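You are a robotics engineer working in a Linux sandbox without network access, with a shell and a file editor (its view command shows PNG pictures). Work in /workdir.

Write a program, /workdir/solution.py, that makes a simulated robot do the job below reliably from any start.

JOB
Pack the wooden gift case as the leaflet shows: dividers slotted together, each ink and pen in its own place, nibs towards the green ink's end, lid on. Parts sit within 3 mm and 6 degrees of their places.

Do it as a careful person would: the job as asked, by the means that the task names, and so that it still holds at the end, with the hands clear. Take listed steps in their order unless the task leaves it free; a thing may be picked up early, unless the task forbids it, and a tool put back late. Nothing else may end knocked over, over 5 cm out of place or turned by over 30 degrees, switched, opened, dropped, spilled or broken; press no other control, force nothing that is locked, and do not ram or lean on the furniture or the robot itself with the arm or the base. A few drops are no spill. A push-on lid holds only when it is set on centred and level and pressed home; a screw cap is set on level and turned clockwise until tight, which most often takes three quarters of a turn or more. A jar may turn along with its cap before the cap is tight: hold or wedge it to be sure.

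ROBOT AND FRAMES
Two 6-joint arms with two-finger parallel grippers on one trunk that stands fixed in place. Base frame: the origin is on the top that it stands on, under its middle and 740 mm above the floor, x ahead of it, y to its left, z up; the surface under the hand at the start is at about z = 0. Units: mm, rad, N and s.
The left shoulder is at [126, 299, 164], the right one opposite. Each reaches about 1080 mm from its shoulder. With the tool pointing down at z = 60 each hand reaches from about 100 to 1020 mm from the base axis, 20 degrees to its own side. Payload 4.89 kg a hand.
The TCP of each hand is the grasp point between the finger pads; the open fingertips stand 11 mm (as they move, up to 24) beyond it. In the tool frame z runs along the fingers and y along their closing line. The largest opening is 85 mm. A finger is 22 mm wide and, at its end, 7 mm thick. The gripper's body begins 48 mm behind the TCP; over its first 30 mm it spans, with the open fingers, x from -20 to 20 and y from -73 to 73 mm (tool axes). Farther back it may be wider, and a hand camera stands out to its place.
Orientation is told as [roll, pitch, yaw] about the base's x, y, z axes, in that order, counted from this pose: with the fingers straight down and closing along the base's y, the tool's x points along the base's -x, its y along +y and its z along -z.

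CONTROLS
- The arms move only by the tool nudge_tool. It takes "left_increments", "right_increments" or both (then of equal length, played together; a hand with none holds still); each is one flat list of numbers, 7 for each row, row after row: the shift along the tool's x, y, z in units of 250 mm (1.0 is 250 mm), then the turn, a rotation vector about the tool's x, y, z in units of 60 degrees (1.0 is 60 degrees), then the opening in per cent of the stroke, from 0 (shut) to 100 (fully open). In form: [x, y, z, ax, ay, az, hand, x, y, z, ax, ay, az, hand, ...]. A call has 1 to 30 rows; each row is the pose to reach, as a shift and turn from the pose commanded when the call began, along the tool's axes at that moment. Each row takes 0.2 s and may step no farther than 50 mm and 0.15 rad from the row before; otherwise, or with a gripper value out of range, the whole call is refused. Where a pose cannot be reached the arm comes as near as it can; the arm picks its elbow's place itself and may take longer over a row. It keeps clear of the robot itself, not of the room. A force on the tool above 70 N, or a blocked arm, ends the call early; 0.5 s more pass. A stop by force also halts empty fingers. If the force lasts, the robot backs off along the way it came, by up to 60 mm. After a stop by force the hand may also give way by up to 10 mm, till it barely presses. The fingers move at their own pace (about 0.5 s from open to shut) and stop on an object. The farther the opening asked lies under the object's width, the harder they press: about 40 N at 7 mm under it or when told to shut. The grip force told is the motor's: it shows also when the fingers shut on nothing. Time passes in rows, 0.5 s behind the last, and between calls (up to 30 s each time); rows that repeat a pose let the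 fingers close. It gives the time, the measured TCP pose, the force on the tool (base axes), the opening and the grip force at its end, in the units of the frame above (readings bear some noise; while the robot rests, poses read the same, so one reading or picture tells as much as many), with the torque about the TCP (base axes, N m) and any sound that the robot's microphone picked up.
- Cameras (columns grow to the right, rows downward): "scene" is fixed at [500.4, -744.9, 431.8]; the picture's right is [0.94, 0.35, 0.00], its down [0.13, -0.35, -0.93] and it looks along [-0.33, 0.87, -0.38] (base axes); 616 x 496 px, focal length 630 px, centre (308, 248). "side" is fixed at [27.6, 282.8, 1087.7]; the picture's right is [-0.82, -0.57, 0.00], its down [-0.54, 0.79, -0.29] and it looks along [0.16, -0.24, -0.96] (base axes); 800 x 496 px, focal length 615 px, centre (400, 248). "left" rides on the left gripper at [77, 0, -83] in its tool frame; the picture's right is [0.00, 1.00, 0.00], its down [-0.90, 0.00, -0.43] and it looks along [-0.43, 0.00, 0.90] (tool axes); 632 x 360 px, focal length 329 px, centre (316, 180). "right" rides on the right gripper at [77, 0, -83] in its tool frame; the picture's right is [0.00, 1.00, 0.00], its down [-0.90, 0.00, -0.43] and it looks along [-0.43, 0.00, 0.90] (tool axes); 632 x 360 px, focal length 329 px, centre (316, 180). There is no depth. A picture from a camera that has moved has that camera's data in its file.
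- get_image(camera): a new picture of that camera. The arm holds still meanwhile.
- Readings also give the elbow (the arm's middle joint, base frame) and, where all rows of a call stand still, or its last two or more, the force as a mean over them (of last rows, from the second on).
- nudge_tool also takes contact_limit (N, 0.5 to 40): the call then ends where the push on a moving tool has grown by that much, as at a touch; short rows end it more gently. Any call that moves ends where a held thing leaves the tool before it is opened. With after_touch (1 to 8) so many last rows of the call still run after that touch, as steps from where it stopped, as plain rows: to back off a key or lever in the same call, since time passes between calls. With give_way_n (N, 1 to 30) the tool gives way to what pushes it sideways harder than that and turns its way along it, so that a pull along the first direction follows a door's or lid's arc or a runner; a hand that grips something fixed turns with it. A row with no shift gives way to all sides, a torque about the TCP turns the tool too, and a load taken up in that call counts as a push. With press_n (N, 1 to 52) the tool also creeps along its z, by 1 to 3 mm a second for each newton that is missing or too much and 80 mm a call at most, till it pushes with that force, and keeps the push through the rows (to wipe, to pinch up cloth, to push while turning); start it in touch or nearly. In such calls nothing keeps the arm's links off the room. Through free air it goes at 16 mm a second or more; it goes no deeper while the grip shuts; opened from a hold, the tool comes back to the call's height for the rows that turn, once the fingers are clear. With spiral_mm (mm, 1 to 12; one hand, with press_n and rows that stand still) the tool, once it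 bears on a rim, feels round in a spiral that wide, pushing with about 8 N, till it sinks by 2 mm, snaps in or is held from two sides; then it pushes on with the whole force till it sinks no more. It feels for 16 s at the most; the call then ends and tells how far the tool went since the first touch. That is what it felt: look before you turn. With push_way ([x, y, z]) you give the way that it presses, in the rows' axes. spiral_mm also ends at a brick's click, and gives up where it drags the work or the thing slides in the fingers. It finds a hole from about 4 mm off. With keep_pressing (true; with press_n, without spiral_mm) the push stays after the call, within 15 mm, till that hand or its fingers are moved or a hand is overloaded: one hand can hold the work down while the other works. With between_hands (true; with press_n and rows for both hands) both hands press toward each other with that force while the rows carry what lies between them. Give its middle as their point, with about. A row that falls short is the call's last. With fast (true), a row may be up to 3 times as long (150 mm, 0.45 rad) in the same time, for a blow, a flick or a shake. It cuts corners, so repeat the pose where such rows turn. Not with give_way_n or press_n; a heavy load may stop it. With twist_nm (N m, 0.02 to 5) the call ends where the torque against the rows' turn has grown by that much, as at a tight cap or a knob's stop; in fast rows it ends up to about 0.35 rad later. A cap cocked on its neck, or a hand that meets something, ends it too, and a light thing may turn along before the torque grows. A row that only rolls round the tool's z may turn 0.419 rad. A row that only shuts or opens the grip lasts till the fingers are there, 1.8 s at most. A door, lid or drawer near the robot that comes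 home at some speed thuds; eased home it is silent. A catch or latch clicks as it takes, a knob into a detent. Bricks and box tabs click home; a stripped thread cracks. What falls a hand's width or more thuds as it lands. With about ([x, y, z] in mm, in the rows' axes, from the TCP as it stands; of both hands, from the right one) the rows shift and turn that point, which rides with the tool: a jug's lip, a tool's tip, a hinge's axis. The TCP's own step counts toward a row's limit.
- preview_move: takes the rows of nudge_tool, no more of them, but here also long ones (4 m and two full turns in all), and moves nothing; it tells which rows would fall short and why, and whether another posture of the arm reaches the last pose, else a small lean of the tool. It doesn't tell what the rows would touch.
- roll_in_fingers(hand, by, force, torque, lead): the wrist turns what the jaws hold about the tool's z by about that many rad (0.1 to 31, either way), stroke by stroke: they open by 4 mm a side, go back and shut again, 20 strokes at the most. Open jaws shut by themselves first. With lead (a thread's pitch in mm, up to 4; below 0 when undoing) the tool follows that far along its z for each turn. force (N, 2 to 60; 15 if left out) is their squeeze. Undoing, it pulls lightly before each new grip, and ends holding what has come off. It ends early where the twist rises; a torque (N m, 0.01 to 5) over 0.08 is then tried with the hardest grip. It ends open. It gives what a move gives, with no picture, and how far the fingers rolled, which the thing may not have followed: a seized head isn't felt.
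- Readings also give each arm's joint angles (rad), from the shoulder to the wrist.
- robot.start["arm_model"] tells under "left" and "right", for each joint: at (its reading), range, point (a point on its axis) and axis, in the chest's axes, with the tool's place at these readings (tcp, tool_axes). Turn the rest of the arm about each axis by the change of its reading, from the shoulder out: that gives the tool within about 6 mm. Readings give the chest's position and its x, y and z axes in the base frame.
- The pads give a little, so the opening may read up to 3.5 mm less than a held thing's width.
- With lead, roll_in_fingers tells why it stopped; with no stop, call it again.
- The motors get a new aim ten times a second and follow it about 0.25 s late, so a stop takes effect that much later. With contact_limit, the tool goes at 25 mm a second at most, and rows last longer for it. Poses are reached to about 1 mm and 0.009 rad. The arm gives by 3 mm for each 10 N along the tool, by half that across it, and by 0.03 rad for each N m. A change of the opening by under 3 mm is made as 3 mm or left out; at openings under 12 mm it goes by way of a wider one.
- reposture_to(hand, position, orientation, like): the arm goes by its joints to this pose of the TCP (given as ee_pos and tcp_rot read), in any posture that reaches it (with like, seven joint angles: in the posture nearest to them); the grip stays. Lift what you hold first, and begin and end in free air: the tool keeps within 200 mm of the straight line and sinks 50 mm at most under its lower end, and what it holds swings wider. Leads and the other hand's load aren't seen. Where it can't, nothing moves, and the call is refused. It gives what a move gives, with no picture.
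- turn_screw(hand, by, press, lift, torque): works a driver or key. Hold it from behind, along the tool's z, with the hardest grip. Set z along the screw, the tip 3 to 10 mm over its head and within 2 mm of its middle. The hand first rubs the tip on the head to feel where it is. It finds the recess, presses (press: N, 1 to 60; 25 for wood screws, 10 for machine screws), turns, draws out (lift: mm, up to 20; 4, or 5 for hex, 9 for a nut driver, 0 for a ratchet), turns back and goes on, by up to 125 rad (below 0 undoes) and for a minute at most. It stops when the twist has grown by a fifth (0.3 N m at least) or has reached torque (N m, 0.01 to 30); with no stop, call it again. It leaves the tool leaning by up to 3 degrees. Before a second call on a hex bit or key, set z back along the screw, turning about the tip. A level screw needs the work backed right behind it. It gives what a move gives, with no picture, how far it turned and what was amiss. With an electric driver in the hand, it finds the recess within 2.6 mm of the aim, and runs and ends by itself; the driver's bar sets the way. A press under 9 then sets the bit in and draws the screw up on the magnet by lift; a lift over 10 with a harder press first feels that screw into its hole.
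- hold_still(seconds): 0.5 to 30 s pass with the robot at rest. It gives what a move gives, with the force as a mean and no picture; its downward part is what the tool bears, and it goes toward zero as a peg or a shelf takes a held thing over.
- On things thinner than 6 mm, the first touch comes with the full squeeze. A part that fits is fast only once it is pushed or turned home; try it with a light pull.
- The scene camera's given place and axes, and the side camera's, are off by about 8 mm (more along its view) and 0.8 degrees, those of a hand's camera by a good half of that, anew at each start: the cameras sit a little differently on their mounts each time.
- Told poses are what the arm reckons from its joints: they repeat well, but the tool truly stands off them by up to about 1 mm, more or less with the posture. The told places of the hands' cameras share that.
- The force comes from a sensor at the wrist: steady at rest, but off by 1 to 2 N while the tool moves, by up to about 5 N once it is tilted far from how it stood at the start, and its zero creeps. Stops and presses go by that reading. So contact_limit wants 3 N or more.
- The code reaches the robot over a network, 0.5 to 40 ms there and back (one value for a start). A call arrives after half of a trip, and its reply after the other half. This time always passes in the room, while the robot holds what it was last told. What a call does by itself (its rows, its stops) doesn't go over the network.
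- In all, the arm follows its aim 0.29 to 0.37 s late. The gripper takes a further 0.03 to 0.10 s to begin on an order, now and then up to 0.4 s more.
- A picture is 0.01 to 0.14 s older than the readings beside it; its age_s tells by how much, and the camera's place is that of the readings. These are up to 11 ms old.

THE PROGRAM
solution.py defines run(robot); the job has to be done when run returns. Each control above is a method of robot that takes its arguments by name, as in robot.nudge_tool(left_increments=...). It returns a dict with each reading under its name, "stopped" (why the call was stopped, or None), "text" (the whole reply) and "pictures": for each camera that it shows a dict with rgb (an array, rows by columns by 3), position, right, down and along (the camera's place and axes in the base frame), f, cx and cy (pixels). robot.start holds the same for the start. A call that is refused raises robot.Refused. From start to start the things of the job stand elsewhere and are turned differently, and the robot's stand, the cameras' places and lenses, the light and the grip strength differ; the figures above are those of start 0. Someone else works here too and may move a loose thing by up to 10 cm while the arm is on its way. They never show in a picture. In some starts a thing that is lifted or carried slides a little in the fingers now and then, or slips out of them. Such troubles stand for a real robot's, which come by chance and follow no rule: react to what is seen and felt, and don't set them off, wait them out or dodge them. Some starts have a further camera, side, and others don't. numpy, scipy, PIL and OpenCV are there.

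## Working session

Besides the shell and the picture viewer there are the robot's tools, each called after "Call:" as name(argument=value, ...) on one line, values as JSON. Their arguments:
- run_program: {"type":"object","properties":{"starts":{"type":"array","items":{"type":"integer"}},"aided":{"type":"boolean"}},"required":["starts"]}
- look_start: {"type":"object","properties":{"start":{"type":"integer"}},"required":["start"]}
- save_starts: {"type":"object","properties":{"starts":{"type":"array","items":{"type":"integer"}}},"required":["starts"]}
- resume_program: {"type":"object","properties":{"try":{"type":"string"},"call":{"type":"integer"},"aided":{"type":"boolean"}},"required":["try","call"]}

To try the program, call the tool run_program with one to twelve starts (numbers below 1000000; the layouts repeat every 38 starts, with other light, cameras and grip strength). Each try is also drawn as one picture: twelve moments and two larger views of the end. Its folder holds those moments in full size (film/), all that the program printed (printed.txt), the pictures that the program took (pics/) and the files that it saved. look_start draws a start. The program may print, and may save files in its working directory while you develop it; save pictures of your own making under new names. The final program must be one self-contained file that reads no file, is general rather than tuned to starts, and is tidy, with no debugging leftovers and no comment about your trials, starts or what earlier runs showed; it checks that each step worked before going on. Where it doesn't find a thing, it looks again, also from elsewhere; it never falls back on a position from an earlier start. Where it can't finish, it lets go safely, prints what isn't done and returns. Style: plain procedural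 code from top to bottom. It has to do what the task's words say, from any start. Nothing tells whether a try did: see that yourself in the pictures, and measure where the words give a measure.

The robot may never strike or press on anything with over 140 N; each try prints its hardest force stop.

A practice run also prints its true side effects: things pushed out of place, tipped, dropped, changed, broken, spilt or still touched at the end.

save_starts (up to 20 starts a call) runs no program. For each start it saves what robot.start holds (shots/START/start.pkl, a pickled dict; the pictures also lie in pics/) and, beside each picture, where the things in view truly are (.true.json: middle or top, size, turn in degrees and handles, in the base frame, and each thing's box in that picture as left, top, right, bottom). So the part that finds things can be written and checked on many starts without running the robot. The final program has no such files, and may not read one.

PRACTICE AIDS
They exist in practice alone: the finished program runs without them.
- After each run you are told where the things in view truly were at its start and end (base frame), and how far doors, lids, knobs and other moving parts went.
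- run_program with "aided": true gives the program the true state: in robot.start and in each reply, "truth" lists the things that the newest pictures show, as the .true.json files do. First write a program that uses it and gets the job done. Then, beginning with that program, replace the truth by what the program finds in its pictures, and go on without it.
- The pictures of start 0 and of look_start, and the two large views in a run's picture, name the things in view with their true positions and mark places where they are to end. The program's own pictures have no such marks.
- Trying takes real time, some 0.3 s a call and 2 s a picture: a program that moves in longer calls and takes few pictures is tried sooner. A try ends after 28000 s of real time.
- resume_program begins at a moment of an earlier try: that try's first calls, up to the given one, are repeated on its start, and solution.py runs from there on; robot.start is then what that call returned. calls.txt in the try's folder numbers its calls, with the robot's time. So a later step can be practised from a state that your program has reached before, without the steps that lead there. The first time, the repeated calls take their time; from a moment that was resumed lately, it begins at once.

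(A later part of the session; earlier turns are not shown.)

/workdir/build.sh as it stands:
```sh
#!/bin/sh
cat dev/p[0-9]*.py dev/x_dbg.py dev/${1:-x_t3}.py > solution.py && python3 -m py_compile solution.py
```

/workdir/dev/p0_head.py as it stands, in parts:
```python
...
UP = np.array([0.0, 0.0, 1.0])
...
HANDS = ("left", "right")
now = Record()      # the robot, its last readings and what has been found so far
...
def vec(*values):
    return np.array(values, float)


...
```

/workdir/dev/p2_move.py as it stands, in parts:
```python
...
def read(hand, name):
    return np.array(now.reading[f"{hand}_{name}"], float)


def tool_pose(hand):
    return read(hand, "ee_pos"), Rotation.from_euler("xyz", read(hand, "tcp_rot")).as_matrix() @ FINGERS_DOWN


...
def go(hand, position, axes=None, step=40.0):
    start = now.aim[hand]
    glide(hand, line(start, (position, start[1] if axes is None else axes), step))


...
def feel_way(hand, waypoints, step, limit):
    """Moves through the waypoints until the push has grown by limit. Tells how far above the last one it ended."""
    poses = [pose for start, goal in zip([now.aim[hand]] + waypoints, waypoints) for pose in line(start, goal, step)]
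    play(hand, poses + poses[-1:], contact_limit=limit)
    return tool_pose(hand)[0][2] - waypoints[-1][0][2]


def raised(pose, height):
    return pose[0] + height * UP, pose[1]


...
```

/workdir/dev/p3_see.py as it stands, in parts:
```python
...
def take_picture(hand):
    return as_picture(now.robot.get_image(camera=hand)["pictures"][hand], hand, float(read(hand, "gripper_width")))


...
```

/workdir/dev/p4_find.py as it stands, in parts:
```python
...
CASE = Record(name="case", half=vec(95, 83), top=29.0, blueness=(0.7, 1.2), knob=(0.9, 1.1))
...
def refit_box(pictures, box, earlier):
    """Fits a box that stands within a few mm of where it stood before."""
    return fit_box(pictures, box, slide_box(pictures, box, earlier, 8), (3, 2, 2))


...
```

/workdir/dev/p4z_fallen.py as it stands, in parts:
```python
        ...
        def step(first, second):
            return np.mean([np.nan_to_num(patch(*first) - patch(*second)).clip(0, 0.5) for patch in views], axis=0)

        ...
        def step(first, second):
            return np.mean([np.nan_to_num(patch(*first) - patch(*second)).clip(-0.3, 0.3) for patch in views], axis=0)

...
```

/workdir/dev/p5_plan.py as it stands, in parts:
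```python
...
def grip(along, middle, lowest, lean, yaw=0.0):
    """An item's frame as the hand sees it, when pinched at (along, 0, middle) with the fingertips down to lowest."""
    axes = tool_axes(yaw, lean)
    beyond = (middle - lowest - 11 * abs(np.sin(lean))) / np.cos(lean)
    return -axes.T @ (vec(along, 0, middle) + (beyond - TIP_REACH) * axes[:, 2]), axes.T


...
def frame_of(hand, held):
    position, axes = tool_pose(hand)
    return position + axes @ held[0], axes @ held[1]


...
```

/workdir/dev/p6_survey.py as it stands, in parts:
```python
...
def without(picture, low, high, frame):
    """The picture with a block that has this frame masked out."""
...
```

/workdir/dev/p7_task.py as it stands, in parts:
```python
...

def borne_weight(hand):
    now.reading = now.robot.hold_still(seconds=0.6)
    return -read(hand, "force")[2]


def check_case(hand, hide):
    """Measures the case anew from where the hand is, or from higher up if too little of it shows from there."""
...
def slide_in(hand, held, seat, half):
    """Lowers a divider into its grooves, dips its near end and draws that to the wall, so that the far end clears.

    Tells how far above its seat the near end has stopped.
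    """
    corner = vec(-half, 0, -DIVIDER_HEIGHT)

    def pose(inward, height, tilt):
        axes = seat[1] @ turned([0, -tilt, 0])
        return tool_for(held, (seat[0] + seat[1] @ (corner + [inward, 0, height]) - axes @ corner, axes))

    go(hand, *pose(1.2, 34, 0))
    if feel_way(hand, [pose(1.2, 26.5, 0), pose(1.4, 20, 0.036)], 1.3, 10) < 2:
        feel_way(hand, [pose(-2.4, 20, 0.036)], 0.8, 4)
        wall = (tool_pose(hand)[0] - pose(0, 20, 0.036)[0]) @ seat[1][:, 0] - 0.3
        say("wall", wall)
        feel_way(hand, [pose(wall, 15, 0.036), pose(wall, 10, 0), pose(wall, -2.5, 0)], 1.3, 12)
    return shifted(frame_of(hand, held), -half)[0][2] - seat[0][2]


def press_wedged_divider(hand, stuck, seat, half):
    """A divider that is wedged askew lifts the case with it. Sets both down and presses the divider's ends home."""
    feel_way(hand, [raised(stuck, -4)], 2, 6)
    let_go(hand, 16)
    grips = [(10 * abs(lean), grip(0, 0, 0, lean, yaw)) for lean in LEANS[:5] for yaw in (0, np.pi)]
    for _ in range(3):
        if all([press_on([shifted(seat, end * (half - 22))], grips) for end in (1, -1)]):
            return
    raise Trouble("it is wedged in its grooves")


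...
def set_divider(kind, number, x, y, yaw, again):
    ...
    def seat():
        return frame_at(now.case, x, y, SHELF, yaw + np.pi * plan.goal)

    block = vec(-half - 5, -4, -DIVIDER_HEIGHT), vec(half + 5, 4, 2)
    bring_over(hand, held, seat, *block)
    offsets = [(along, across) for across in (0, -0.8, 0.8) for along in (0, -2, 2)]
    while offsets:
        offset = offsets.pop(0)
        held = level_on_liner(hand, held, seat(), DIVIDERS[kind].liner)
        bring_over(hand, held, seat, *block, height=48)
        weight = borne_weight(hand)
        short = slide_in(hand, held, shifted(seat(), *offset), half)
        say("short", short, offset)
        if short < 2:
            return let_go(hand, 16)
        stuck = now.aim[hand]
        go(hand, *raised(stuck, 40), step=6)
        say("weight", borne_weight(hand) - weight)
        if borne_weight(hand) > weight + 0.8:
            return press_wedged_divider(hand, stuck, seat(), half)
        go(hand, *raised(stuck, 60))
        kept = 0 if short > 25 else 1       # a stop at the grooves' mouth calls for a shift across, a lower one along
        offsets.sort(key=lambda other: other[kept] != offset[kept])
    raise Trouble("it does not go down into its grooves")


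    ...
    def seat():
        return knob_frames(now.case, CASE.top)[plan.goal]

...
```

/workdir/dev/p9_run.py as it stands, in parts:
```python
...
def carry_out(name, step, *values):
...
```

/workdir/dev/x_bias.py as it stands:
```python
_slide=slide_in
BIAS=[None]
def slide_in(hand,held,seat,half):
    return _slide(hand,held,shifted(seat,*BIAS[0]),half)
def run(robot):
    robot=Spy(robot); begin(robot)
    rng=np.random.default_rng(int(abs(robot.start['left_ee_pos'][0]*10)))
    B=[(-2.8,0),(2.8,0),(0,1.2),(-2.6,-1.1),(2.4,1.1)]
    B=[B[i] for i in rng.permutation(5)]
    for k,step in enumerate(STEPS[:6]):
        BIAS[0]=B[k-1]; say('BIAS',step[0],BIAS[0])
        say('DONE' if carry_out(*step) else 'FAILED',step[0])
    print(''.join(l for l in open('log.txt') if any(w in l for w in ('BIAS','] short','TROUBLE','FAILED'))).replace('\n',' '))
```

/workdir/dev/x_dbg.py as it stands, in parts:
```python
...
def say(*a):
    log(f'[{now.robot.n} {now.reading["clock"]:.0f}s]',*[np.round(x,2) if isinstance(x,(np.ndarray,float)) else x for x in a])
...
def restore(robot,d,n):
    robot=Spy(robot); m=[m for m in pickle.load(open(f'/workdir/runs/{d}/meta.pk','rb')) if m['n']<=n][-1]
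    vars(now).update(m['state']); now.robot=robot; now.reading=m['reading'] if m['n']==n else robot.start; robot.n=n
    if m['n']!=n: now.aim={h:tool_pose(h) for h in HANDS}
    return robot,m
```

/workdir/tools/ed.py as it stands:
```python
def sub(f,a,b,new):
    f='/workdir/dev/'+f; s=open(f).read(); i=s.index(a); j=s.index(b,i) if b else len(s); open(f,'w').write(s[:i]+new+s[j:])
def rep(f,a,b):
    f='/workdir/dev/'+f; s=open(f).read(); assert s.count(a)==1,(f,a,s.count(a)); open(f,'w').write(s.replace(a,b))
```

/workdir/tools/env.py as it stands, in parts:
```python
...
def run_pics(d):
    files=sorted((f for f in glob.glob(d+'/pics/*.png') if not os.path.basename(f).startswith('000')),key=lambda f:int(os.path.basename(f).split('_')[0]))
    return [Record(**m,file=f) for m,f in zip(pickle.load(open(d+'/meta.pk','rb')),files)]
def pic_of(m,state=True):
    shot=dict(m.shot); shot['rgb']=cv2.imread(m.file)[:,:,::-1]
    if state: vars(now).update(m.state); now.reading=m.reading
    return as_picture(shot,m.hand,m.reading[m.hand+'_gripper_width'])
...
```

```bash
cd /workdir && python3 - <<'EOF'
import sys; sys.path.insert(0,'tools')
from ed import rep
rep('p7_task.py','''        feel_way(hand, [pose(wall, 15, 0.036), pose(wall, 10, 0), pose(wall, -2.5, 0)], 1.3, 12)
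''','''        if feel_way(hand, [pose(wall, 15, 0.036), pose(wall, 10, 0), pose(wall, 2, 0)], 1.3, 8) < 2:
            say("friction", read(hand, "force")[2])
            feel_way(hand, [pose(wall, -2.5, 0)], 1.3, 12)
''')
s=open('dev/x_bias.py').read().replace("'] short','TROUBLE','FAILED'","'] short','TROUBLE','FAILED','friction','weight','] press'").replace("say('DONE' if carry_out(*step) else 'FAILED',step[0])","if not carry_out(*step): say('FAILED',step[0]); break").replace("''.join(l for","''.join(l.split('] ',1)[-1] for")
open('dev/x_bias.py','w').write(s)
EOF
./build.sh x_bias
```

```text
(no output)
```

Call:
run_program(starts=[85,128,96,103,121,138], aided=true)

```text
start 85: the program ran to its end; ended at 680 s after 453 calls; force stops 0; side effects: none; picture: runs/053_start85/film.png
truly, at the start (base frame, mm): wooden gift case middle [422.0, 52.0, 18.0], turned -173.0 degrees; long divider middle [365.0, 300.0, 19.0], turned -90.0 degrees; long divider middle [405.0, 300.0, 19.0], turned -90.0 degrees; notched divider middle [245.0, 300.0, 19.0], turned -90.0 degrees; notched divider middle [285.0, 300.0, 19.0], turned -90.0 degrees; notched divider middle [325.0, 300.0, 19.0], turned -90.0 degrees; small red ink bottle middle [279.0, -258.0, 26.0], turned -90.0 degrees; small orange ink bottle middle [416.0, -185.0, 26.0], turned 61.0 degrees; small yellow ink bottle middle [159.0, 52.0, 26.0], turned -165.0 degrees; small green ink bottle middle [227.0, 59.0, 26.0], turned 44.0 degrees; small teal ink bottle middle [394.0, -104.0, 26.0], turned 172.0 degrees; small blue ink bottle middle [194.0, -326.0, 26.0], turned 103.0 degrees; small purple ink bottle middle [172.0, -157.0, 26.0], turned -59.0 degrees; small pink ink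 bottle middle [469.0, -82.0, 26.0], turned 92.0 degrees; blue gift pen middle [468.0, 340.0, 23.0], turned -90.0 degrees; red gift pen middle [511.0, 357.0, 23.0], turned -136.0 degrees
truly, at the end (base frame, mm): wooden gift case middle [423.0, 60.0, 18.0], turned -173.0 degrees; long divider middle [427.0, 28.0, 20.0], turned -173.0 degrees; long divider middle [419.0, 92.0, 20.0], turned -173.0 degrees; notched divider middle [379.0, 55.0, 20.0], turned 97.0 degrees; notched divider middle [466.0, 65.0, 20.0], turned -83.0 degrees; notched divider middle [423.0, 60.0, 20.0], turned 97.0 degrees; small red ink bottle middle [279.0, -258.0, 26.0], turned -90.0 degrees; small orange ink bottle middle [416.0, -185.0, 26.0], turned 61.0 degrees; small yellow ink bottle middle [159.0, 52.0, 26.0], turned -165.0 degrees; small green ink bottle middle [227.0, 59.0, 26.0], turned 44.0 degrees; small teal ink bottle middle [394.0, -104.0, 26.0], turned 172.0 degrees; small blue ink bottle middle [194.0, -326.0, 26.0], turned 103.0 degrees; small purple ink bottle middle [172.0, -157.0, 26.0], turned -59.0 degrees; small pink ink bottle middle [469.0, -82.0, 26.0], turned 92.0 degrees; blue gift pen middle [468.0, 340.0, 23.0], turned -90.0 degrees; red gift pen middle [511.0, 357.0, 23.0], turned -136.0 degrees
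notched divider 2: it slipped out of the fingers
notched divider 3: it is wedged in its grooves
notched divider 3: it does not stand in its slot of the rack
notched divider 3: it does not stand in its slot of the rack
notched divider 3: it does not stand in its slot of the rack
notched divider 3: it does not stand in its slot of the rack
notched divider 3: it does not stand in its slot of the rack
notched divider 3: it does not stand in its slot of the rack
notched divider 3: it does not stand in its slot of the rack
BIAS finding the things (2.4, 1.1) BIAS long divider 1 (-2.6, -1.1) short 25.71 (0, 0) weight -0.1 short 29.91 (0, -0.8) weight 0.9 friction 0.4 short -0.4 (0, 0.8) BIAS long divider 2 (2.8, 0) short 7.34 (0, 0) weight 0.6 friction 0.3 short 0.26 (-2, 0) BIAS notched divider 1 (-2.8, 0) friction 0.7 short 0.81 (0, 0) BIAS notched divider 2 (0, 1.2) TROUBLE notched divider 2 it slipped out of the fingers friction 0.3 short -0.8 (0, 0) BIAS notched divider 3 (2.4, 1.1) short 15.23 (0, 0) weight 0.8 short 14.59 (-2, 0) weight 1.3 press 22.6 [-0.4  0.   2.2] press 12.0 [-0.8 -0.2  3.8] press 22.5 [-0.3 -0.3  2.5] press 11.7 [-0.6  0.   4.2] press 22.4 [-0.4 -0.6  2. ] press 11.6 [-1.   0.5  3.6] TROUBLE notched divider 3 it is wedged in its grooves TROUBLE notched divider 3 it does not stand in its slot of the rack TROUBLE notched divider 3 it does not stand in its slot of the rack TROUBLE notched divider 3 it does not stand in its slot of the rack TROUBLE notched divider 3 it does not stand in its slot of the rack TROUBLE notched divider 3 it does not stand in its slot of the rack TROUBLE notched divider 3 it does not stand in its slot of the rack TROUBLE notched divider 3 it does not stand in its slot of the rack FAILED notched divider 3

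start 128: the program ran to its end; ended at 385 s after 255 calls; force stops 0; side effects: none; picture: runs/053_start128/film.png
truly, at the start (base frame, mm): wooden gift case middle [351.0, 171.0, 18.0], turned -69.0 degrees; long divider middle [365.0, 400.0, 19.0], turned -90.0 degrees; long divider middle [405.0, 400.0, 19.0], turned -90.0 degrees; notched divider middle [245.0, 400.0, 19.0], turned -90.0 degrees; notched divider middle [285.0, 400.0, 19.0], turned -90.0 degrees; notched divider middle [325.0, 400.0, 19.0], turned -90.0 degrees; small red ink bottle middle [305.0, -122.0, 26.0], turned -47.0 degrees; small orange ink bottle middle [385.0, -33.0, 26.0], turned 4.0 degrees; small yellow ink bottle middle [179.0, -9.0, 26.0], turned -77.0 degrees; small green ink bottle middle [256.0, -42.0, 26.0], turned -93.0 degrees; small teal ink bottle middle [298.0, -264.0, 26.0], turned 128.0 degrees; small blue ink bottle middle [80.0, -145.0, 26.0], turned 119.0 degrees; small purple ink bottle middle [281.0, -338.0, 26.0], turned 61.0 degrees; small pink ink bottle middle [194.0, 218.0, 26.0], turned -37.0 degrees; blue gift pen middle [468.0, 440.0, 23.0], turned -90.0 degrees; red gift pen middle [512.0, 440.0, 23.0], turned -90.0 degrees
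truly, at the end (base frame, mm): wooden gift case middle [351.0, 172.0, 18.0], turned -69.0 degrees; long divider middle [365.0, 400.0, 19.0], turned -90.0 degrees; long divider middle [321.0, 165.0, 32.0], turned 111.0 degrees; notched divider middle [245.0, 400.0, 19.0], turned -90.0 degrees; notched divider middle [285.0, 400.0, 19.0], turned -90.0 degrees; notched divider middle [325.0, 400.0, 19.0], turned -90.0 degrees; small red ink bottle middle [305.0, -122.0, 26.0], turned -47.0 degrees; small orange ink bottle middle [385.0, -33.0, 26.0], turned 4.0 degrees; small yellow ink bottle middle [179.0, -9.0, 26.0], turned -77.0 degrees; small green ink bottle middle [256.0, -42.0, 26.0], turned -93.0 degrees; small teal ink bottle middle [298.0, -264.0, 26.0], turned 128.0 degrees; small blue ink bottle middle [80.0, -145.0, 26.0], turned 119.0 degrees; small purple ink bottle middle [281.0, -338.0, 26.0], turned 61.0 degrees; blue gift pen middle [468.0, 440.0, 23.0], turned -90.0 degrees; red gift pen middle [512.0, 440.0, 23.0], turned -90.0 degrees; window lid middle [508.0, -250.0, 27.0], turned -94.0 degrees
long divider 1: it is wedged in its grooves
long divider 1: it does not stand in its slot of the rack
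long divider 1: it does not stand in its slot of the rack
long divider 1: it does not stand in its slot of the rack
long divider 1: it does not stand in its slot of the rack
long divider 1: it does not stand in its slot of the rack
long divider 1: it does not stand in its slot of the rack
long divider 1: it does not stand in its slot of the rack
BIAS finding the things (-2.6, -1.1) BIAS long divider 1 (-2.8, 0) short 12.64 (0, 0) weight 0.7 press 2.7 [ 1.  -1.   3.2] press 22.0 [ 0.8 -0.3  2. ] press 2.7 [ 0.2 -1.2  2.6] press 21.8 [ 0.3 -0.1  1.3] press 2.8 [0.5 0.2 2. ] press 22.0 [ 0.6 -0.8  2.8] TROUBLE long divider 1 it is wedged in its grooves TROUBLE long divider 1 it does not stand in its slot of the rack TROUBLE long divider 1 it does not stand in its slot of the rack TROUBLE long divider 1 it does not stand in its slot of the rack TROUBLE long divider 1 it does not stand in its slot of the rack TROUBLE long divider 1 it does not stand in its slot of the rack TROUBLE long divider 1 it does not stand in its slot of the rack TROUBLE long divider 1 it does not stand in its slot of the rack FAILED long divider 1

start 96: the program ran to its end; ended at 505 s after 334 calls; force stops 0; side effects: none; picture: runs/053_start96/film.png
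truly, at the start (base frame, mm): wooden gift case middle [164.0, 150.0, 18.0], turned 113.0 degrees; long divider middle [365.0, 400.0, 19.0], turned -90.0 degrees; long divider middle [405.0, 400.0, 19.0], turned -90.0 degrees; notched divider middle [245.0, 400.0, 19.0], turned -90.0 degrees; notched divider middle [285.0, 400.0, 19.0], turned -90.0 degrees; notched divider middle [325.0, 400.0, 19.0], turned -90.0 degrees; small red ink bottle middle [332.0, 33.0, 26.0], turned 51.0 degrees; small orange ink bottle middle [257.0, -145.0, 26.0], turned -17.0 degrees; small yellow ink bottle middle [259.0, -308.0, 26.0], turned -65.0 degrees; small green ink bottle middle [112.0, -23.0, 26.0], turned -167.0 degrees; small teal ink bottle middle [181.0, -225.0, 26.0], turned 46.0 degrees; small blue ink bottle middle [308.0, -246.0, 26.0], turned -98.0 degrees; small purple ink bottle middle [384.0, 198.0, 26.0], turned -125.0 degrees; small pink ink bottle middle [107.0, -120.0, 26.0], turned 179.0 degrees; blue gift pen middle [468.0, 440.0, 23.0], turned -90.0 degrees; red gift pen middle [512.0, 440.0, 23.0], turned -90.0 degrees
truly, at the end (base frame, mm): wooden gift case middle [170.0, 150.0, 18.0], turned 113.0 degrees; long divider middle [201.0, 160.0, 31.0], turned 113.0 degrees; long divider middle [140.0, 138.0, 20.0], turned 113.0 degrees; notched divider middle [245.0, 400.0, 19.0], turned -90.0 degrees; notched divider middle [285.0, 400.0, 19.0], turned -90.0 degrees; notched divider middle [325.0, 400.0, 19.0], turned -90.0 degrees; small red ink bottle middle [332.0, 33.0, 26.0], turned 51.0 degrees; small orange ink bottle middle [257.0, -145.0, 26.0], turned -17.0 degrees; small yellow ink bottle middle [259.0, -308.0, 26.0], turned -65.0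 degrees; small green ink bottle middle [112.0, -23.0, 26.0], turned -167.0 degrees; small teal ink bottle middle [181.0, -225.0, 26.0], turned 46.0 degrees; small blue ink bottle middle [308.0, -246.0, 26.0], turned -98.0 degrees; small purple ink bottle middle [384.0, 198.0, 26.0], turned -125.0 degrees; small pink ink bottle middle [107.0, -120.0, 26.0], turned 179.0 degrees; blue gift pen middle [468.0, 440.0, 23.0], turned -90.0 degrees; red gift pen middle [512.0, 440.0, 23.0], turned -90.0 degrees
long divider 2: it is wedged in its grooves
long divider 2: it does not stand in its slot of the rack
long divider 2: it does not stand in its slot of the rack
long divider 2: it does not stand in its slot of the rack
long divider 2: it does not stand in its slot of the rack
long divider 2: it does not stand in its slot of the rack
long divider 2: it does not stand in its slot of the rack
long divider 2: it does not stand in its slot of the rack
BIAS finding the things (-2.6, -1.1) BIAS long divider 1 (0, 1.2) short 4.96 (0, 0) weight 0.3 friction 0.4 short -0.43 (-2, 0) BIAS long divider 2 (2.8, 0) short 7.21 (0, 0) weight 1.1 short 7.08 (-2, 0) weight 0.3 short 7.84 (2, 0) weight 0.6 press 21.3 [ 0.3 -0.6  2.6] press 2.43 [0.9 0.3 2.9] press 21.0 [-0.6  0.6  2.9] press 2.13 [0.4 0.3 3.2] press 21.2 [-0.5 -0.1  2. ] press 2.43 [0.6 0.2 2.8] TROUBLE long divider 2 it is wedged in its grooves TROUBLE long divider 2 it does not stand in its slot of the rack TROUBLE long divider 2 it does not stand in its slot of the rack TROUBLE long divider 2 it does not stand in its slot of the rack TROUBLE long divider 2 it does not stand in its slot of the rack TROUBLE long divider 2 it does not stand in its slot of the rack TROUBLE long divider 2 it does not stand in its slot of the rack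 TROUBLE long divider 2 it does not stand in its slot of the rack FAILED long divider 2

start 103: the program ran to its end; ended at 410 s after 283 calls; force stops 0; side effects: none; picture: runs/053_start103/film.png
truly, at the start (base frame, mm): wooden gift case middle [322.0, -84.0, 18.0], turned -170.0 degrees; long divider middle [365.0, 200.0, 19.0], turned -90.0 degrees; long divider middle [405.0, 200.0, 19.0], turned -90.0 degrees; notched divider middle [245.0, 200.0, 19.0], turned -90.0 degrees; notched divider middle [285.0, 200.0, 19.0], turned -90.0 degrees; notched divider middle [325.0, 200.0, 19.0], turned -90.0 degrees; small red ink bottle middle [216.0, -413.0, 26.0], turned 97.0 degrees; small orange ink bottle middle [427.0, -219.0, 26.0], turned -81.0 degrees; small yellow ink bottle middle [470.0, -47.0, 26.0], turned -114.0 degrees; small green ink bottle middle [425.0, -297.0, 26.0], turned -158.0 degrees; small teal ink bottle middle [307.0, -257.0, 26.0], turned 84.0 degrees; small blue ink bottle middle [180.0, -531.0, 26.0], turned 163.0 degrees; small purple ink bottle middle [158.0, -106.0, 26.0], turned 51.0 degrees; small pink ink bottle middle [313.0, -322.0, 26.0], turned 37.0 degrees; blue gift pen middle [468.0, 240.0, 23.0], turned -90.0 degrees; red gift pen middle [512.0, 240.0, 23.0], turned -90.0 degrees
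truly, at the end (base frame, mm): wooden gift case middle [320.0, -85.0, 18.0], turned -170.0 degrees; long divider middle [365.0, 200.0, 19.0], turned -90.0 degrees; long divider middle [310.0, -54.0, 32.0], turned 10.0 degrees; notched divider middle [245.0, 200.0, 19.0], turned -90.0 degrees; notched divider middle [285.0, 200.0, 19.0], turned -90.0 degrees; notched divider middle [325.0, 200.0, 19.0], turned -90.0 degrees; small red ink bottle middle [216.0, -413.0, 26.0], turned 97.0 degrees; small orange ink bottle middle [427.0, -219.0, 26.0], turned -81.0 degrees; small yellow ink bottle middle [470.0, -47.0, 26.0], turned -114.0 degrees; small green ink bottle middle [425.0, -297.0, 26.0], turned -158.0 degrees; small teal ink bottle middle [307.0, -257.0, 26.0], turned 84.0 degrees; small blue ink bottle middle [180.0, -531.0, 26.0], turned 163.0 degrees; small purple ink bottle middle [158.0, -106.0, 26.0], turned 51.0 degrees; small pink ink bottle middle [313.0, -322.0, 26.0], turned 37.0 degrees; blue gift pen middle [468.0, 240.0, 23.0], turned -90.0 degrees; red gift pen middle [512.0, 240.0, 23.0], turned -90.0 degrees
long divider 1: it is wedged in its grooves
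long divider 1: it does not stand in its slot of the rack
long divider 1: it does not stand in its slot of the rack
long divider 1: it does not stand in its slot of the rack
long divider 1: it does not stand in its slot of the rack
long divider 1: it does not stand in its slot of the rack
long divider 1: it does not stand in its slot of the rack
long divider 1: it does not stand in its slot of the rack
BIAS finding the things (2.8, 0) BIAS long divider 1 (-2.6, -1.1) short 11.91 (0, 0) weight 0.1 short 26.33 (-2, 0) weight -1.1 short 26.37 (-2, -0.8) weight 1.0 press 2.9 [-0.8  0.   3.7] press 22.1 [1.5 0.6 3.5] press 2.8 [-0.2 -0.6  2.7] press 21.9 [1.7 0.3 3.6] press 2.7 [ 0.8 -0.3  3.5] press 21.9 [0.8 1.4 3.4] TROUBLE long divider 1 it is wedged in its grooves TROUBLE long divider 1 it does not stand in its slot of the rack TROUBLE long divider 1 it does not stand in its slot of the rack TROUBLE long divider 1 it does not stand in its slot of the rack TROUBLE long divider 1 it does not stand in its slot of the rack TROUBLE long divider 1 it does not stand in its slot of the rack TROUBLE long divider 1 it does not stand in its slot of the rack TROUBLE long divider 1 it does not stand in its slot of the rack FAILED long divider 1

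start 121: the program ran to its end; ended at 382 s after 260 calls; force stops 0; side effects: none; picture: runs/053_start121/film.png
truly, at the start (base frame, mm): wooden gift case middle [363.0, 156.0, 18.0], turned 158.0 degrees; long divider middle [365.0, 400.0, 19.0], turned -90.0 degrees; long divider middle [405.0, 400.0, 19.0], turned -90.0 degrees; notched divider middle [245.0, 400.0, 19.0], turned -90.0 degrees; notched divider middle [285.0, 400.0, 19.0], turned -90.0 degrees; notched divider middle [325.0, 400.0, 19.0], turned -90.0 degrees; small red ink bottle middle [434.0, 1.0, 26.0], turned -136.0 degrees; small orange ink bottle middle [253.0, -270.0, 26.0], turned -116.0 degrees; small yellow ink bottle middle [288.0, 8.0, 26.0], turned 91.0 degrees; small green ink bottle middle [208.0, 207.0, 26.0], turned -173.0 degrees; small teal ink bottle middle [223.0, -363.0, 26.0], turned 87.0 degrees; small blue ink bottle middle [224.0, -58.0, 26.0], turned 16.0 degrees; small purple ink bottle middle [38.0, -240.0, 26.0], turned 148.0 degrees; small pink ink bottle middle [198.0, 56.0, 26.0], turned -109.0 degrees; blue gift pen middle [471.0, 441.0, 23.0], turned -22.0 degrees; red gift pen middle [513.0, 463.0, 23.0], turned 77.0 degrees
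truly, at the end (base frame, mm): wooden gift case middle [355.0, 149.0, 18.0], turned 157.0 degrees; long divider middle [367.0, 178.0, 20.0], turned 157.0 degrees; long divider middle [343.0, 119.0, 20.0], turned 157.0 degrees; notched divider middle [396.0, 131.0, 20.0], turned -112.0 degrees; notched divider middle [315.0, 165.0, 20.0], turned 67.0 degrees; notched divider middle [355.0, 148.0, 20.0], turned -113.0 degrees; small red ink bottle middle [434.0, 1.0, 26.0], turned -136.0 degrees; small orange ink bottle middle [253.0, -270.0, 26.0], turned -116.0 degrees; small yellow ink bottle middle [288.0, 8.0, 26.0], turned 91.0 degrees; small green ink bottle middle [208.0, 207.0, 26.0], turned -173.0 degrees; small teal ink bottle middle [223.0, -363.0, 26.0], turned 87.0 degrees; small blue ink bottle middle [224.0, -58.0, 26.0], turned 16.0 degrees; small purple ink bottle middle [38.0, -240.0, 26.0], turned 148.0 degrees; small pink ink bottle middle [198.0, 56.0, 26.0], turned -109.0 degrees; blue gift pen middle [471.0, 441.0, 23.0], turned -22.0 degrees; red gift pen middle [513.0, 463.0, 23.0], turned 77.0 degrees
BIAS finding the things (0, 1.2) BIAS long divider 1 (-2.8, 0) friction 0.4 short -0.21 (0, 0) BIAS long divider 2 (-2.6, -1.1) friction 0.2 short -0.7 (0, 0) BIAS notched divider 1 (2.8, 0) short 14.7 (0, 0) weight 0.2 friction 0.0 short -0.18 (-2, 0) BIAS notched divider 2 (2.4, 1.1) friction 0.9 short -0.43 (0, 0) BIAS notched divider 3 (0, 1.2) friction 0.4 short -0.73 (0, 0)

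start 138: the program ran to its end; ended at 453 s after 327 calls; force stops 0; side effects: none; picture: runs/053_start138/film.png
truly, at the start (base frame, mm): wooden gift case middle [366.0, -42.0, 18.0], turned 94.0 degrees; long divider middle [365.0, 300.0, 19.0], turned -90.0 degrees; long divider middle [405.0, 300.0, 19.0], turned -90.0 degrees; notched divider middle [245.0, 300.0, 19.0], turned -90.0 degrees; notched divider middle [285.0, 300.0, 19.0], turned -90.0 degrees; notched divider middle [325.0, 300.0, 19.0], turned -90.0 degrees; small red ink bottle middle [260.0, -266.0, 26.0], turned 178.0 degrees; small orange ink bottle middle [353.0, -270.0, 26.0], turned -102.0 degrees; small yellow ink bottle middle [518.0, -55.0, 26.0], turned -76.0 degrees; small green ink bottle middle [66.0, -213.0, 26.0], turned 45.0 degrees; small teal ink bottle middle [157.0, -48.0, 26.0], turned -28.0 degrees; small blue ink bottle middle [179.0, -422.0, 26.0], turned -91.0 degrees; small purple ink bottle middle [185.0, 82.0, 26.0], turned 105.0 degrees; small pink ink bottle middle [227.0, -122.0, 26.0], turned -118.0 degrees; blue gift pen middle [468.0, 340.0, 23.0], turned -90.0 degrees; red gift pen middle [512.0, 340.0, 23.0], turned -90.0 degrees
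truly, at the end (base frame, mm): wooden gift case middle [360.0, -42.0, 18.0], turned 94.0 degrees; long divider middle [392.0, -40.0, 20.0], turned 94.0 degrees; long divider middle [328.0, -44.0, 20.0], turned 94.0 degrees; notched divider middle [363.0, -86.0, 20.0], turned -176.0 degrees; notched divider middle [357.0, 2.0, 20.0], turned 3.0 degrees; notched divider middle [360.0, -42.0, 20.0], turned -176.0 degrees; small red ink bottle middle [260.0, -266.0, 26.0], turned 178.0 degrees; small orange ink bottle middle [353.0, -270.0, 26.0], turned -102.0 degrees; small yellow ink bottle middle [518.0, -55.0, 26.0], turned -76.0 degrees; small green ink bottle middle [66.0, -213.0, 26.0], turned 45.0 degrees; small teal ink bottle middle [157.0, -48.0, 26.0], turned -28.0 degrees; small blue ink bottle middle [179.0, -422.0, 26.0], turned -91.0 degrees; small purple ink bottle middle [185.0, 82.0, 26.0], turned 105.0 degrees; small pink ink bottle middle [227.0, -122.0, 26.0], turned -118.0 degrees; blue gift pen middle [468.0, 340.0, 23.0], turned -90.0 degrees; red gift pen middle [512.0, 340.0, 23.0], turned -90.0 degrees
BIAS finding the things (-2.8, 0) BIAS long divider 1 (0, 1.2) short 7.84 (0, 0) weight -0.1 friction 0.7 short -0.68 (-2, 0) BIAS long divider 2 (2.8, 0) short 8.04 (0, 0) weight 0.4 friction 0.3 short -0.28 (-2, 0) BIAS notched divider 1 (2.4, 1.1) friction 4.0 short -0.74 (0, 0) BIAS notched divider 2 (-2.6, -1.1) short 25.64 (0, 0) weight 0.2 short 28.2 (0, -0.8) weight 0.4 short 15.37 (0, 0.8) weight 0.3 short 15.17 (-2, 0.8) weight 0.5 friction 1.2 short -0.65 (2, 0.8) BIAS notched divider 3 (-2.8, 0) friction 3.9 short -1.24 (0, 0)
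```

```bash
cd /workdir && python3 - <<'EOF'
import sys; sys.path.insert(0,'tools')
from ed import rep
rep('p7_task.py','''def borne_weight(hand):
    now.reading = now.robot.hold_still(seconds=0.6)
    return -read(hand, "force")[2]


''','')
rep('p7_task.py','''        weight = borne_weight(hand)
''','')
rep('p7_task.py','''        go(hand, *raised(stuck, 40), step=6)
        say("weight", borne_weight(hand) - weight)
        if borne_weight(hand) > weight + 0.8:
            return press_wedged_divider(hand, stuck, seat(), half)
        go(hand, *raised(stuck, 60))
''','''        if lifts_case(hand, held, *block):
            return press_wedged_divider(hand, stuck, seat(), half)
        go(hand, *raised(stuck, 60))
''')
rep('p7_task.py','''def press_wedged_divider(hand, stuck, seat, half):
    """A divider that is wedged askew lifts the case with it. Sets both down and presses the divider's ends home."""
''','''def lifts_case(hand, held, low, high):
    """Lifts a divider that has stuck and looks whether the case has come along, as it does if that is wedged askew."""
    go(hand, *raised(now.aim[hand], 40), step=6)
    picture = without(take_picture(hand), low, high, frame_of(hand, held))
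    standing = refit_box([picture], CASE, now.case).share
    picture.position = picture.position - 40 * UP
    say("hangs", standing, refit_box([picture], CASE, now.case).share)
    return standing < min(0.5, refit_box([picture], CASE, now.case).share)


def press_wedged_divider(hand, stuck, seat, half):
    """Sets the case down again, lets go of the divider and presses its ends home."""
''')
EOF
cat > dev/x_h.py <<'EOF'
def run(robot):
    robot,m=restore(robot,'050_start85',141); hand='left'; now.reading=robot.start; now.aim={h:tool_pose(h) for h in HANDS}; robot.n=145
    stuck=now.aim[hand]; half=89.5; held=grip(72-half,-9,-19,0)
    print(lifts_case(hand,held,vec(-half-5,-4,-29),vec(half+5,4,2)))
    print(''.join(l for l in open('log.txt') if 'hangs' in l))
EOF
./build.sh x_h
cat > /tmp/hang.py <<'EOF'
import sys; sys.path.insert(0,'/workdir/tools')
exec(open('/workdir/tools/env.py').read())
out=[]
for d in sorted(glob.glob('/workdir/runs/05[03]_*')):
    if '050_start85' in d: continue
    for m in run_pics(d):
        if m.tag=='set_divider' and m.state['load'][m.hand] is not None and m.reading[m.hand+'_ee_pos'][2]<130:
            p=pic_of(m); a=refit_box([p],CASE,now.case+[3,2,0]).share; p.position=p.position-40*UP; b=refit_box([p],CASE,now.case+[3,2,0]).share
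            out.append((a,b))
out=np.array(out); print(len(out),'standing',np.percentile(out[:,0],[0,2,10,50]).round(2),'hanging',np.percentile(out[:,1],[50,90,98,100]).round(2),(out[:,0]<np.minimum(.5,out[:,1])).sum())
EOF
python3 /tmp/hang.py
```

```text
100 standing [0.56 0.67 0.75 0.87] hanging [0.2  0.3  0.37 0.43] 0
```

Call:
resume_program(try="050_start85", call=145, aided=true)

```text
start 85: the program ran to its end; ended at 179 s after 2 calls; force stops 0; side effects: gift long2 is still touched; picture: runs/054_start85/film.png
truly, at the start (base frame, mm): wooden gift case middle [422.0, 52.0, 18.0], turned -173.0 degrees; long divider middle [365.0, 300.0, 19.0], turned -90.0 degrees; long divider middle [405.0, 300.0, 19.0], turned -90.0 degrees; notched divider middle [245.0, 300.0, 19.0], turned -90.0 degrees; notched divider middle [285.0, 300.0, 19.0], turned -90.0 degrees; notched divider middle [325.0, 300.0, 19.0], turned -90.0 degrees; small red ink bottle middle [279.0, -258.0, 26.0], turned -90.0 degrees; small orange ink bottle middle [416.0, -185.0, 26.0], turned 61.0 degrees; small yellow ink bottle middle [159.0, 52.0, 26.0], turned -165.0 degrees; small green ink bottle middle [227.0, 59.0, 26.0], turned 44.0 degrees; small teal ink bottle middle [394.0, -104.0, 26.0], turned 172.0 degrees; small blue ink bottle middle [194.0, -326.0, 26.0], turned 103.0 degrees; small purple ink bottle middle [172.0, -157.0, 26.0], turned -59.0 degrees; small pink ink bottle middle [469.0, -82.0, 26.0], turned 92.0 degrees; blue gift pen middle [468.0, 340.0, 23.0], turned -90.0 degrees; red gift pen middle [511.0, 357.0, 23.0], turned -136.0 degrees
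truly, at the end (base frame, mm): wooden gift case middle [419.0, 50.0, 56.0], turned -173.0 degrees; long divider middle [365.0, 300.0, 19.0], turned -90.0 degrees; long divider middle [416.0, 81.0, 70.0], turned -174.0 degrees; notched divider middle [245.0, 300.0, 19.0], turned -90.0 degrees; notched divider middle [285.0, 300.0, 19.0], turned -90.0 degrees; notched divider middle [325.0, 300.0, 19.0], turned -90.0 degrees; small red ink bottle middle [279.0, -258.0, 26.0], turned -90.0 degrees; small orange ink bottle middle [416.0, -185.0, 26.0], turned 61.0 degrees; small yellow ink bottle middle [159.0, 52.0, 26.0], turned -165.0 degrees; small green ink bottle middle [227.0, 59.0, 26.0], turned 44.0 degrees; small teal ink bottle middle [394.0, -104.0, 26.0], turned 172.0 degrees; small blue ink bottle middle [194.0, -326.0, 26.0], turned 103.0 degrees; small purple ink bottle middle [172.0, -157.0, 26.0], turned -59.0 degrees; small pink ink bottle middle [469.0, -82.0, 26.0], turned 92.0 degrees; blue gift pen middle [468.0, 340.0, 23.0], turned -90.0 degrees; red gift pen middle [511.0, 357.0, 23.0], turned -136.0 degrees
True
[147 179s] hangs 0.27 0.46
```

```bash
cd /workdir && ls && ls dev tools && cat build.sh && cat tools/final.py
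```

```text
__pycache__
build.sh
dev
pics
runs
shots
solution.py
start0
tools
view
dev:
base0.py
p0_head.py
p1_arm.py
p2_move.py
p3_see.py
p4_find.py
p4z_fallen.py
p5_plan.py
p6_survey.py
p7_task.py
p8_fallen.py
p9_run.py
solution_v1.py
x_bias.py
x_d.py
x_dbg.py
x_f.py
x_g.py
x_h.py
x_r.py
x_t1.py
x_t2.py
x_t3.py

tools:
T.pk
cam.py
ed.py
env.py
final.py
meas.py
mont.py
overview.py
sumr.sh
#!/bin/sh
cat dev/p[0-9]*.py dev/x_dbg.py dev/${1:-x_t3}.py > solution.py && python3 -m py_compile solution.py
import glob,ast,re,collections
src=''.join(open(f).read() for f in sorted(glob.glob('/workdir/dev/p[0-9]*.py')))
lines=[l for l in src.split('\n') if not re.match(r'\s*(say\(|now\.robot\.tag)',l)]
src=re.sub(r'\n{4,}','\n\n\n','\n'.join(lines)).rstrip('\n')+'\n'
src=re.sub(r'\n+(# -{20,})',r'\n\n\n\1',src)
open('/workdir/solution.py','w').write(src)
tree=ast.parse(src)
uses=collections.Counter(n.id for n in ast.walk(tree) if isinstance(n,ast.Name) and isinstance(n.ctx,ast.Load))
tops=[n.name for n in tree.body if isinstance(n,(ast.FunctionDef,ast.ClassDef))]+[m.id for n in tree.body if isinstance(n,ast.Assign) for t in n.targets for m in ast.walk(t) if isinstance(m,ast.Name)]
print('unused',[t for t in tops if not uses[t]],'dups',[t for t,c in collections.Counter(tops).items() if c>1])
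for f in ast.walk(tree):
    if isinstance(f,ast.FunctionDef):
        st={n.id for n in ast.walk(f) if isinstance(n,ast.Name) and isinstance(n.ctx,ast.Store)}|{a.arg for a in f.args.args}
        ld={n.id for n in ast.walk(f) if isinstance(n,ast.Name) and isinstance(n.ctx,ast.Load)}
        if st-ld-{'_'}: print('  unused in',f.name,st-ld-{'_'})
attrs=collections.Counter((n.attr,type(n.ctx).__name__) for n in ast.walk(tree) if isinstance(n,ast.Attribute))
kw={k.arg for n in ast.walk(tree) if isinstance(n,ast.Call) and getattr(n.func,'id','')=='Record' for k in n.keywords}
print('attrs never read',[a for a in kw|{a for a,c in attrs if c=='Store'} if a and not attrs[a,'Load']])
L=src.split('\n'); print(len(L),'lines;',sum(len(l)>120 for l in L),'over 120; say' ,src.count('say('))
```

```bash
cd /workdir && wc -l dev/p*.py && cat dev/x_bias.py
```

```text
   49 dev/p0_head.py
   98 dev/p1_arm.py
  183 dev/p2_move.py
  115 dev/p3_see.py
  307 dev/p4_find.py
  174 dev/p4z_fallen.py
  136 dev/p5_plan.py
  168 dev/p6_survey.py
  408 dev/p7_task.py
  262 dev/p8_fallen.py
   67 dev/p9_run.py
 1967 total
_slide=slide_in
BIAS=[None]
def slide_in(hand,held,seat,half):
    return _slide(hand,held,shifted(seat,*BIAS[0]),half)
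def run(robot):
    robot=Spy(robot); begin(robot)
    rng=np.random.default_rng(int(abs(robot.start['left_ee_pos'][0]*10)))
    B=[(-2.8,0),(2.8,0),(0,1.2),(-2.6,-1.1),(2.4,1.1)]
    B=[B[i] for i in rng.permutation(5)]
    for k,step in enumerate(STEPS[:6]):
        BIAS[0]=B[k-1]; say('BIAS',step[0],BIAS[0])
        if not carry_out(*step): say('FAILED',step[0]); break
    print(''.join(l.split('] ',1)[-1] for l in open('log.txt') if any(w in l for w in ('BIAS','] short','TROUBLE','FAILED','friction','weight','] press'))).replace('\n',' '))
```

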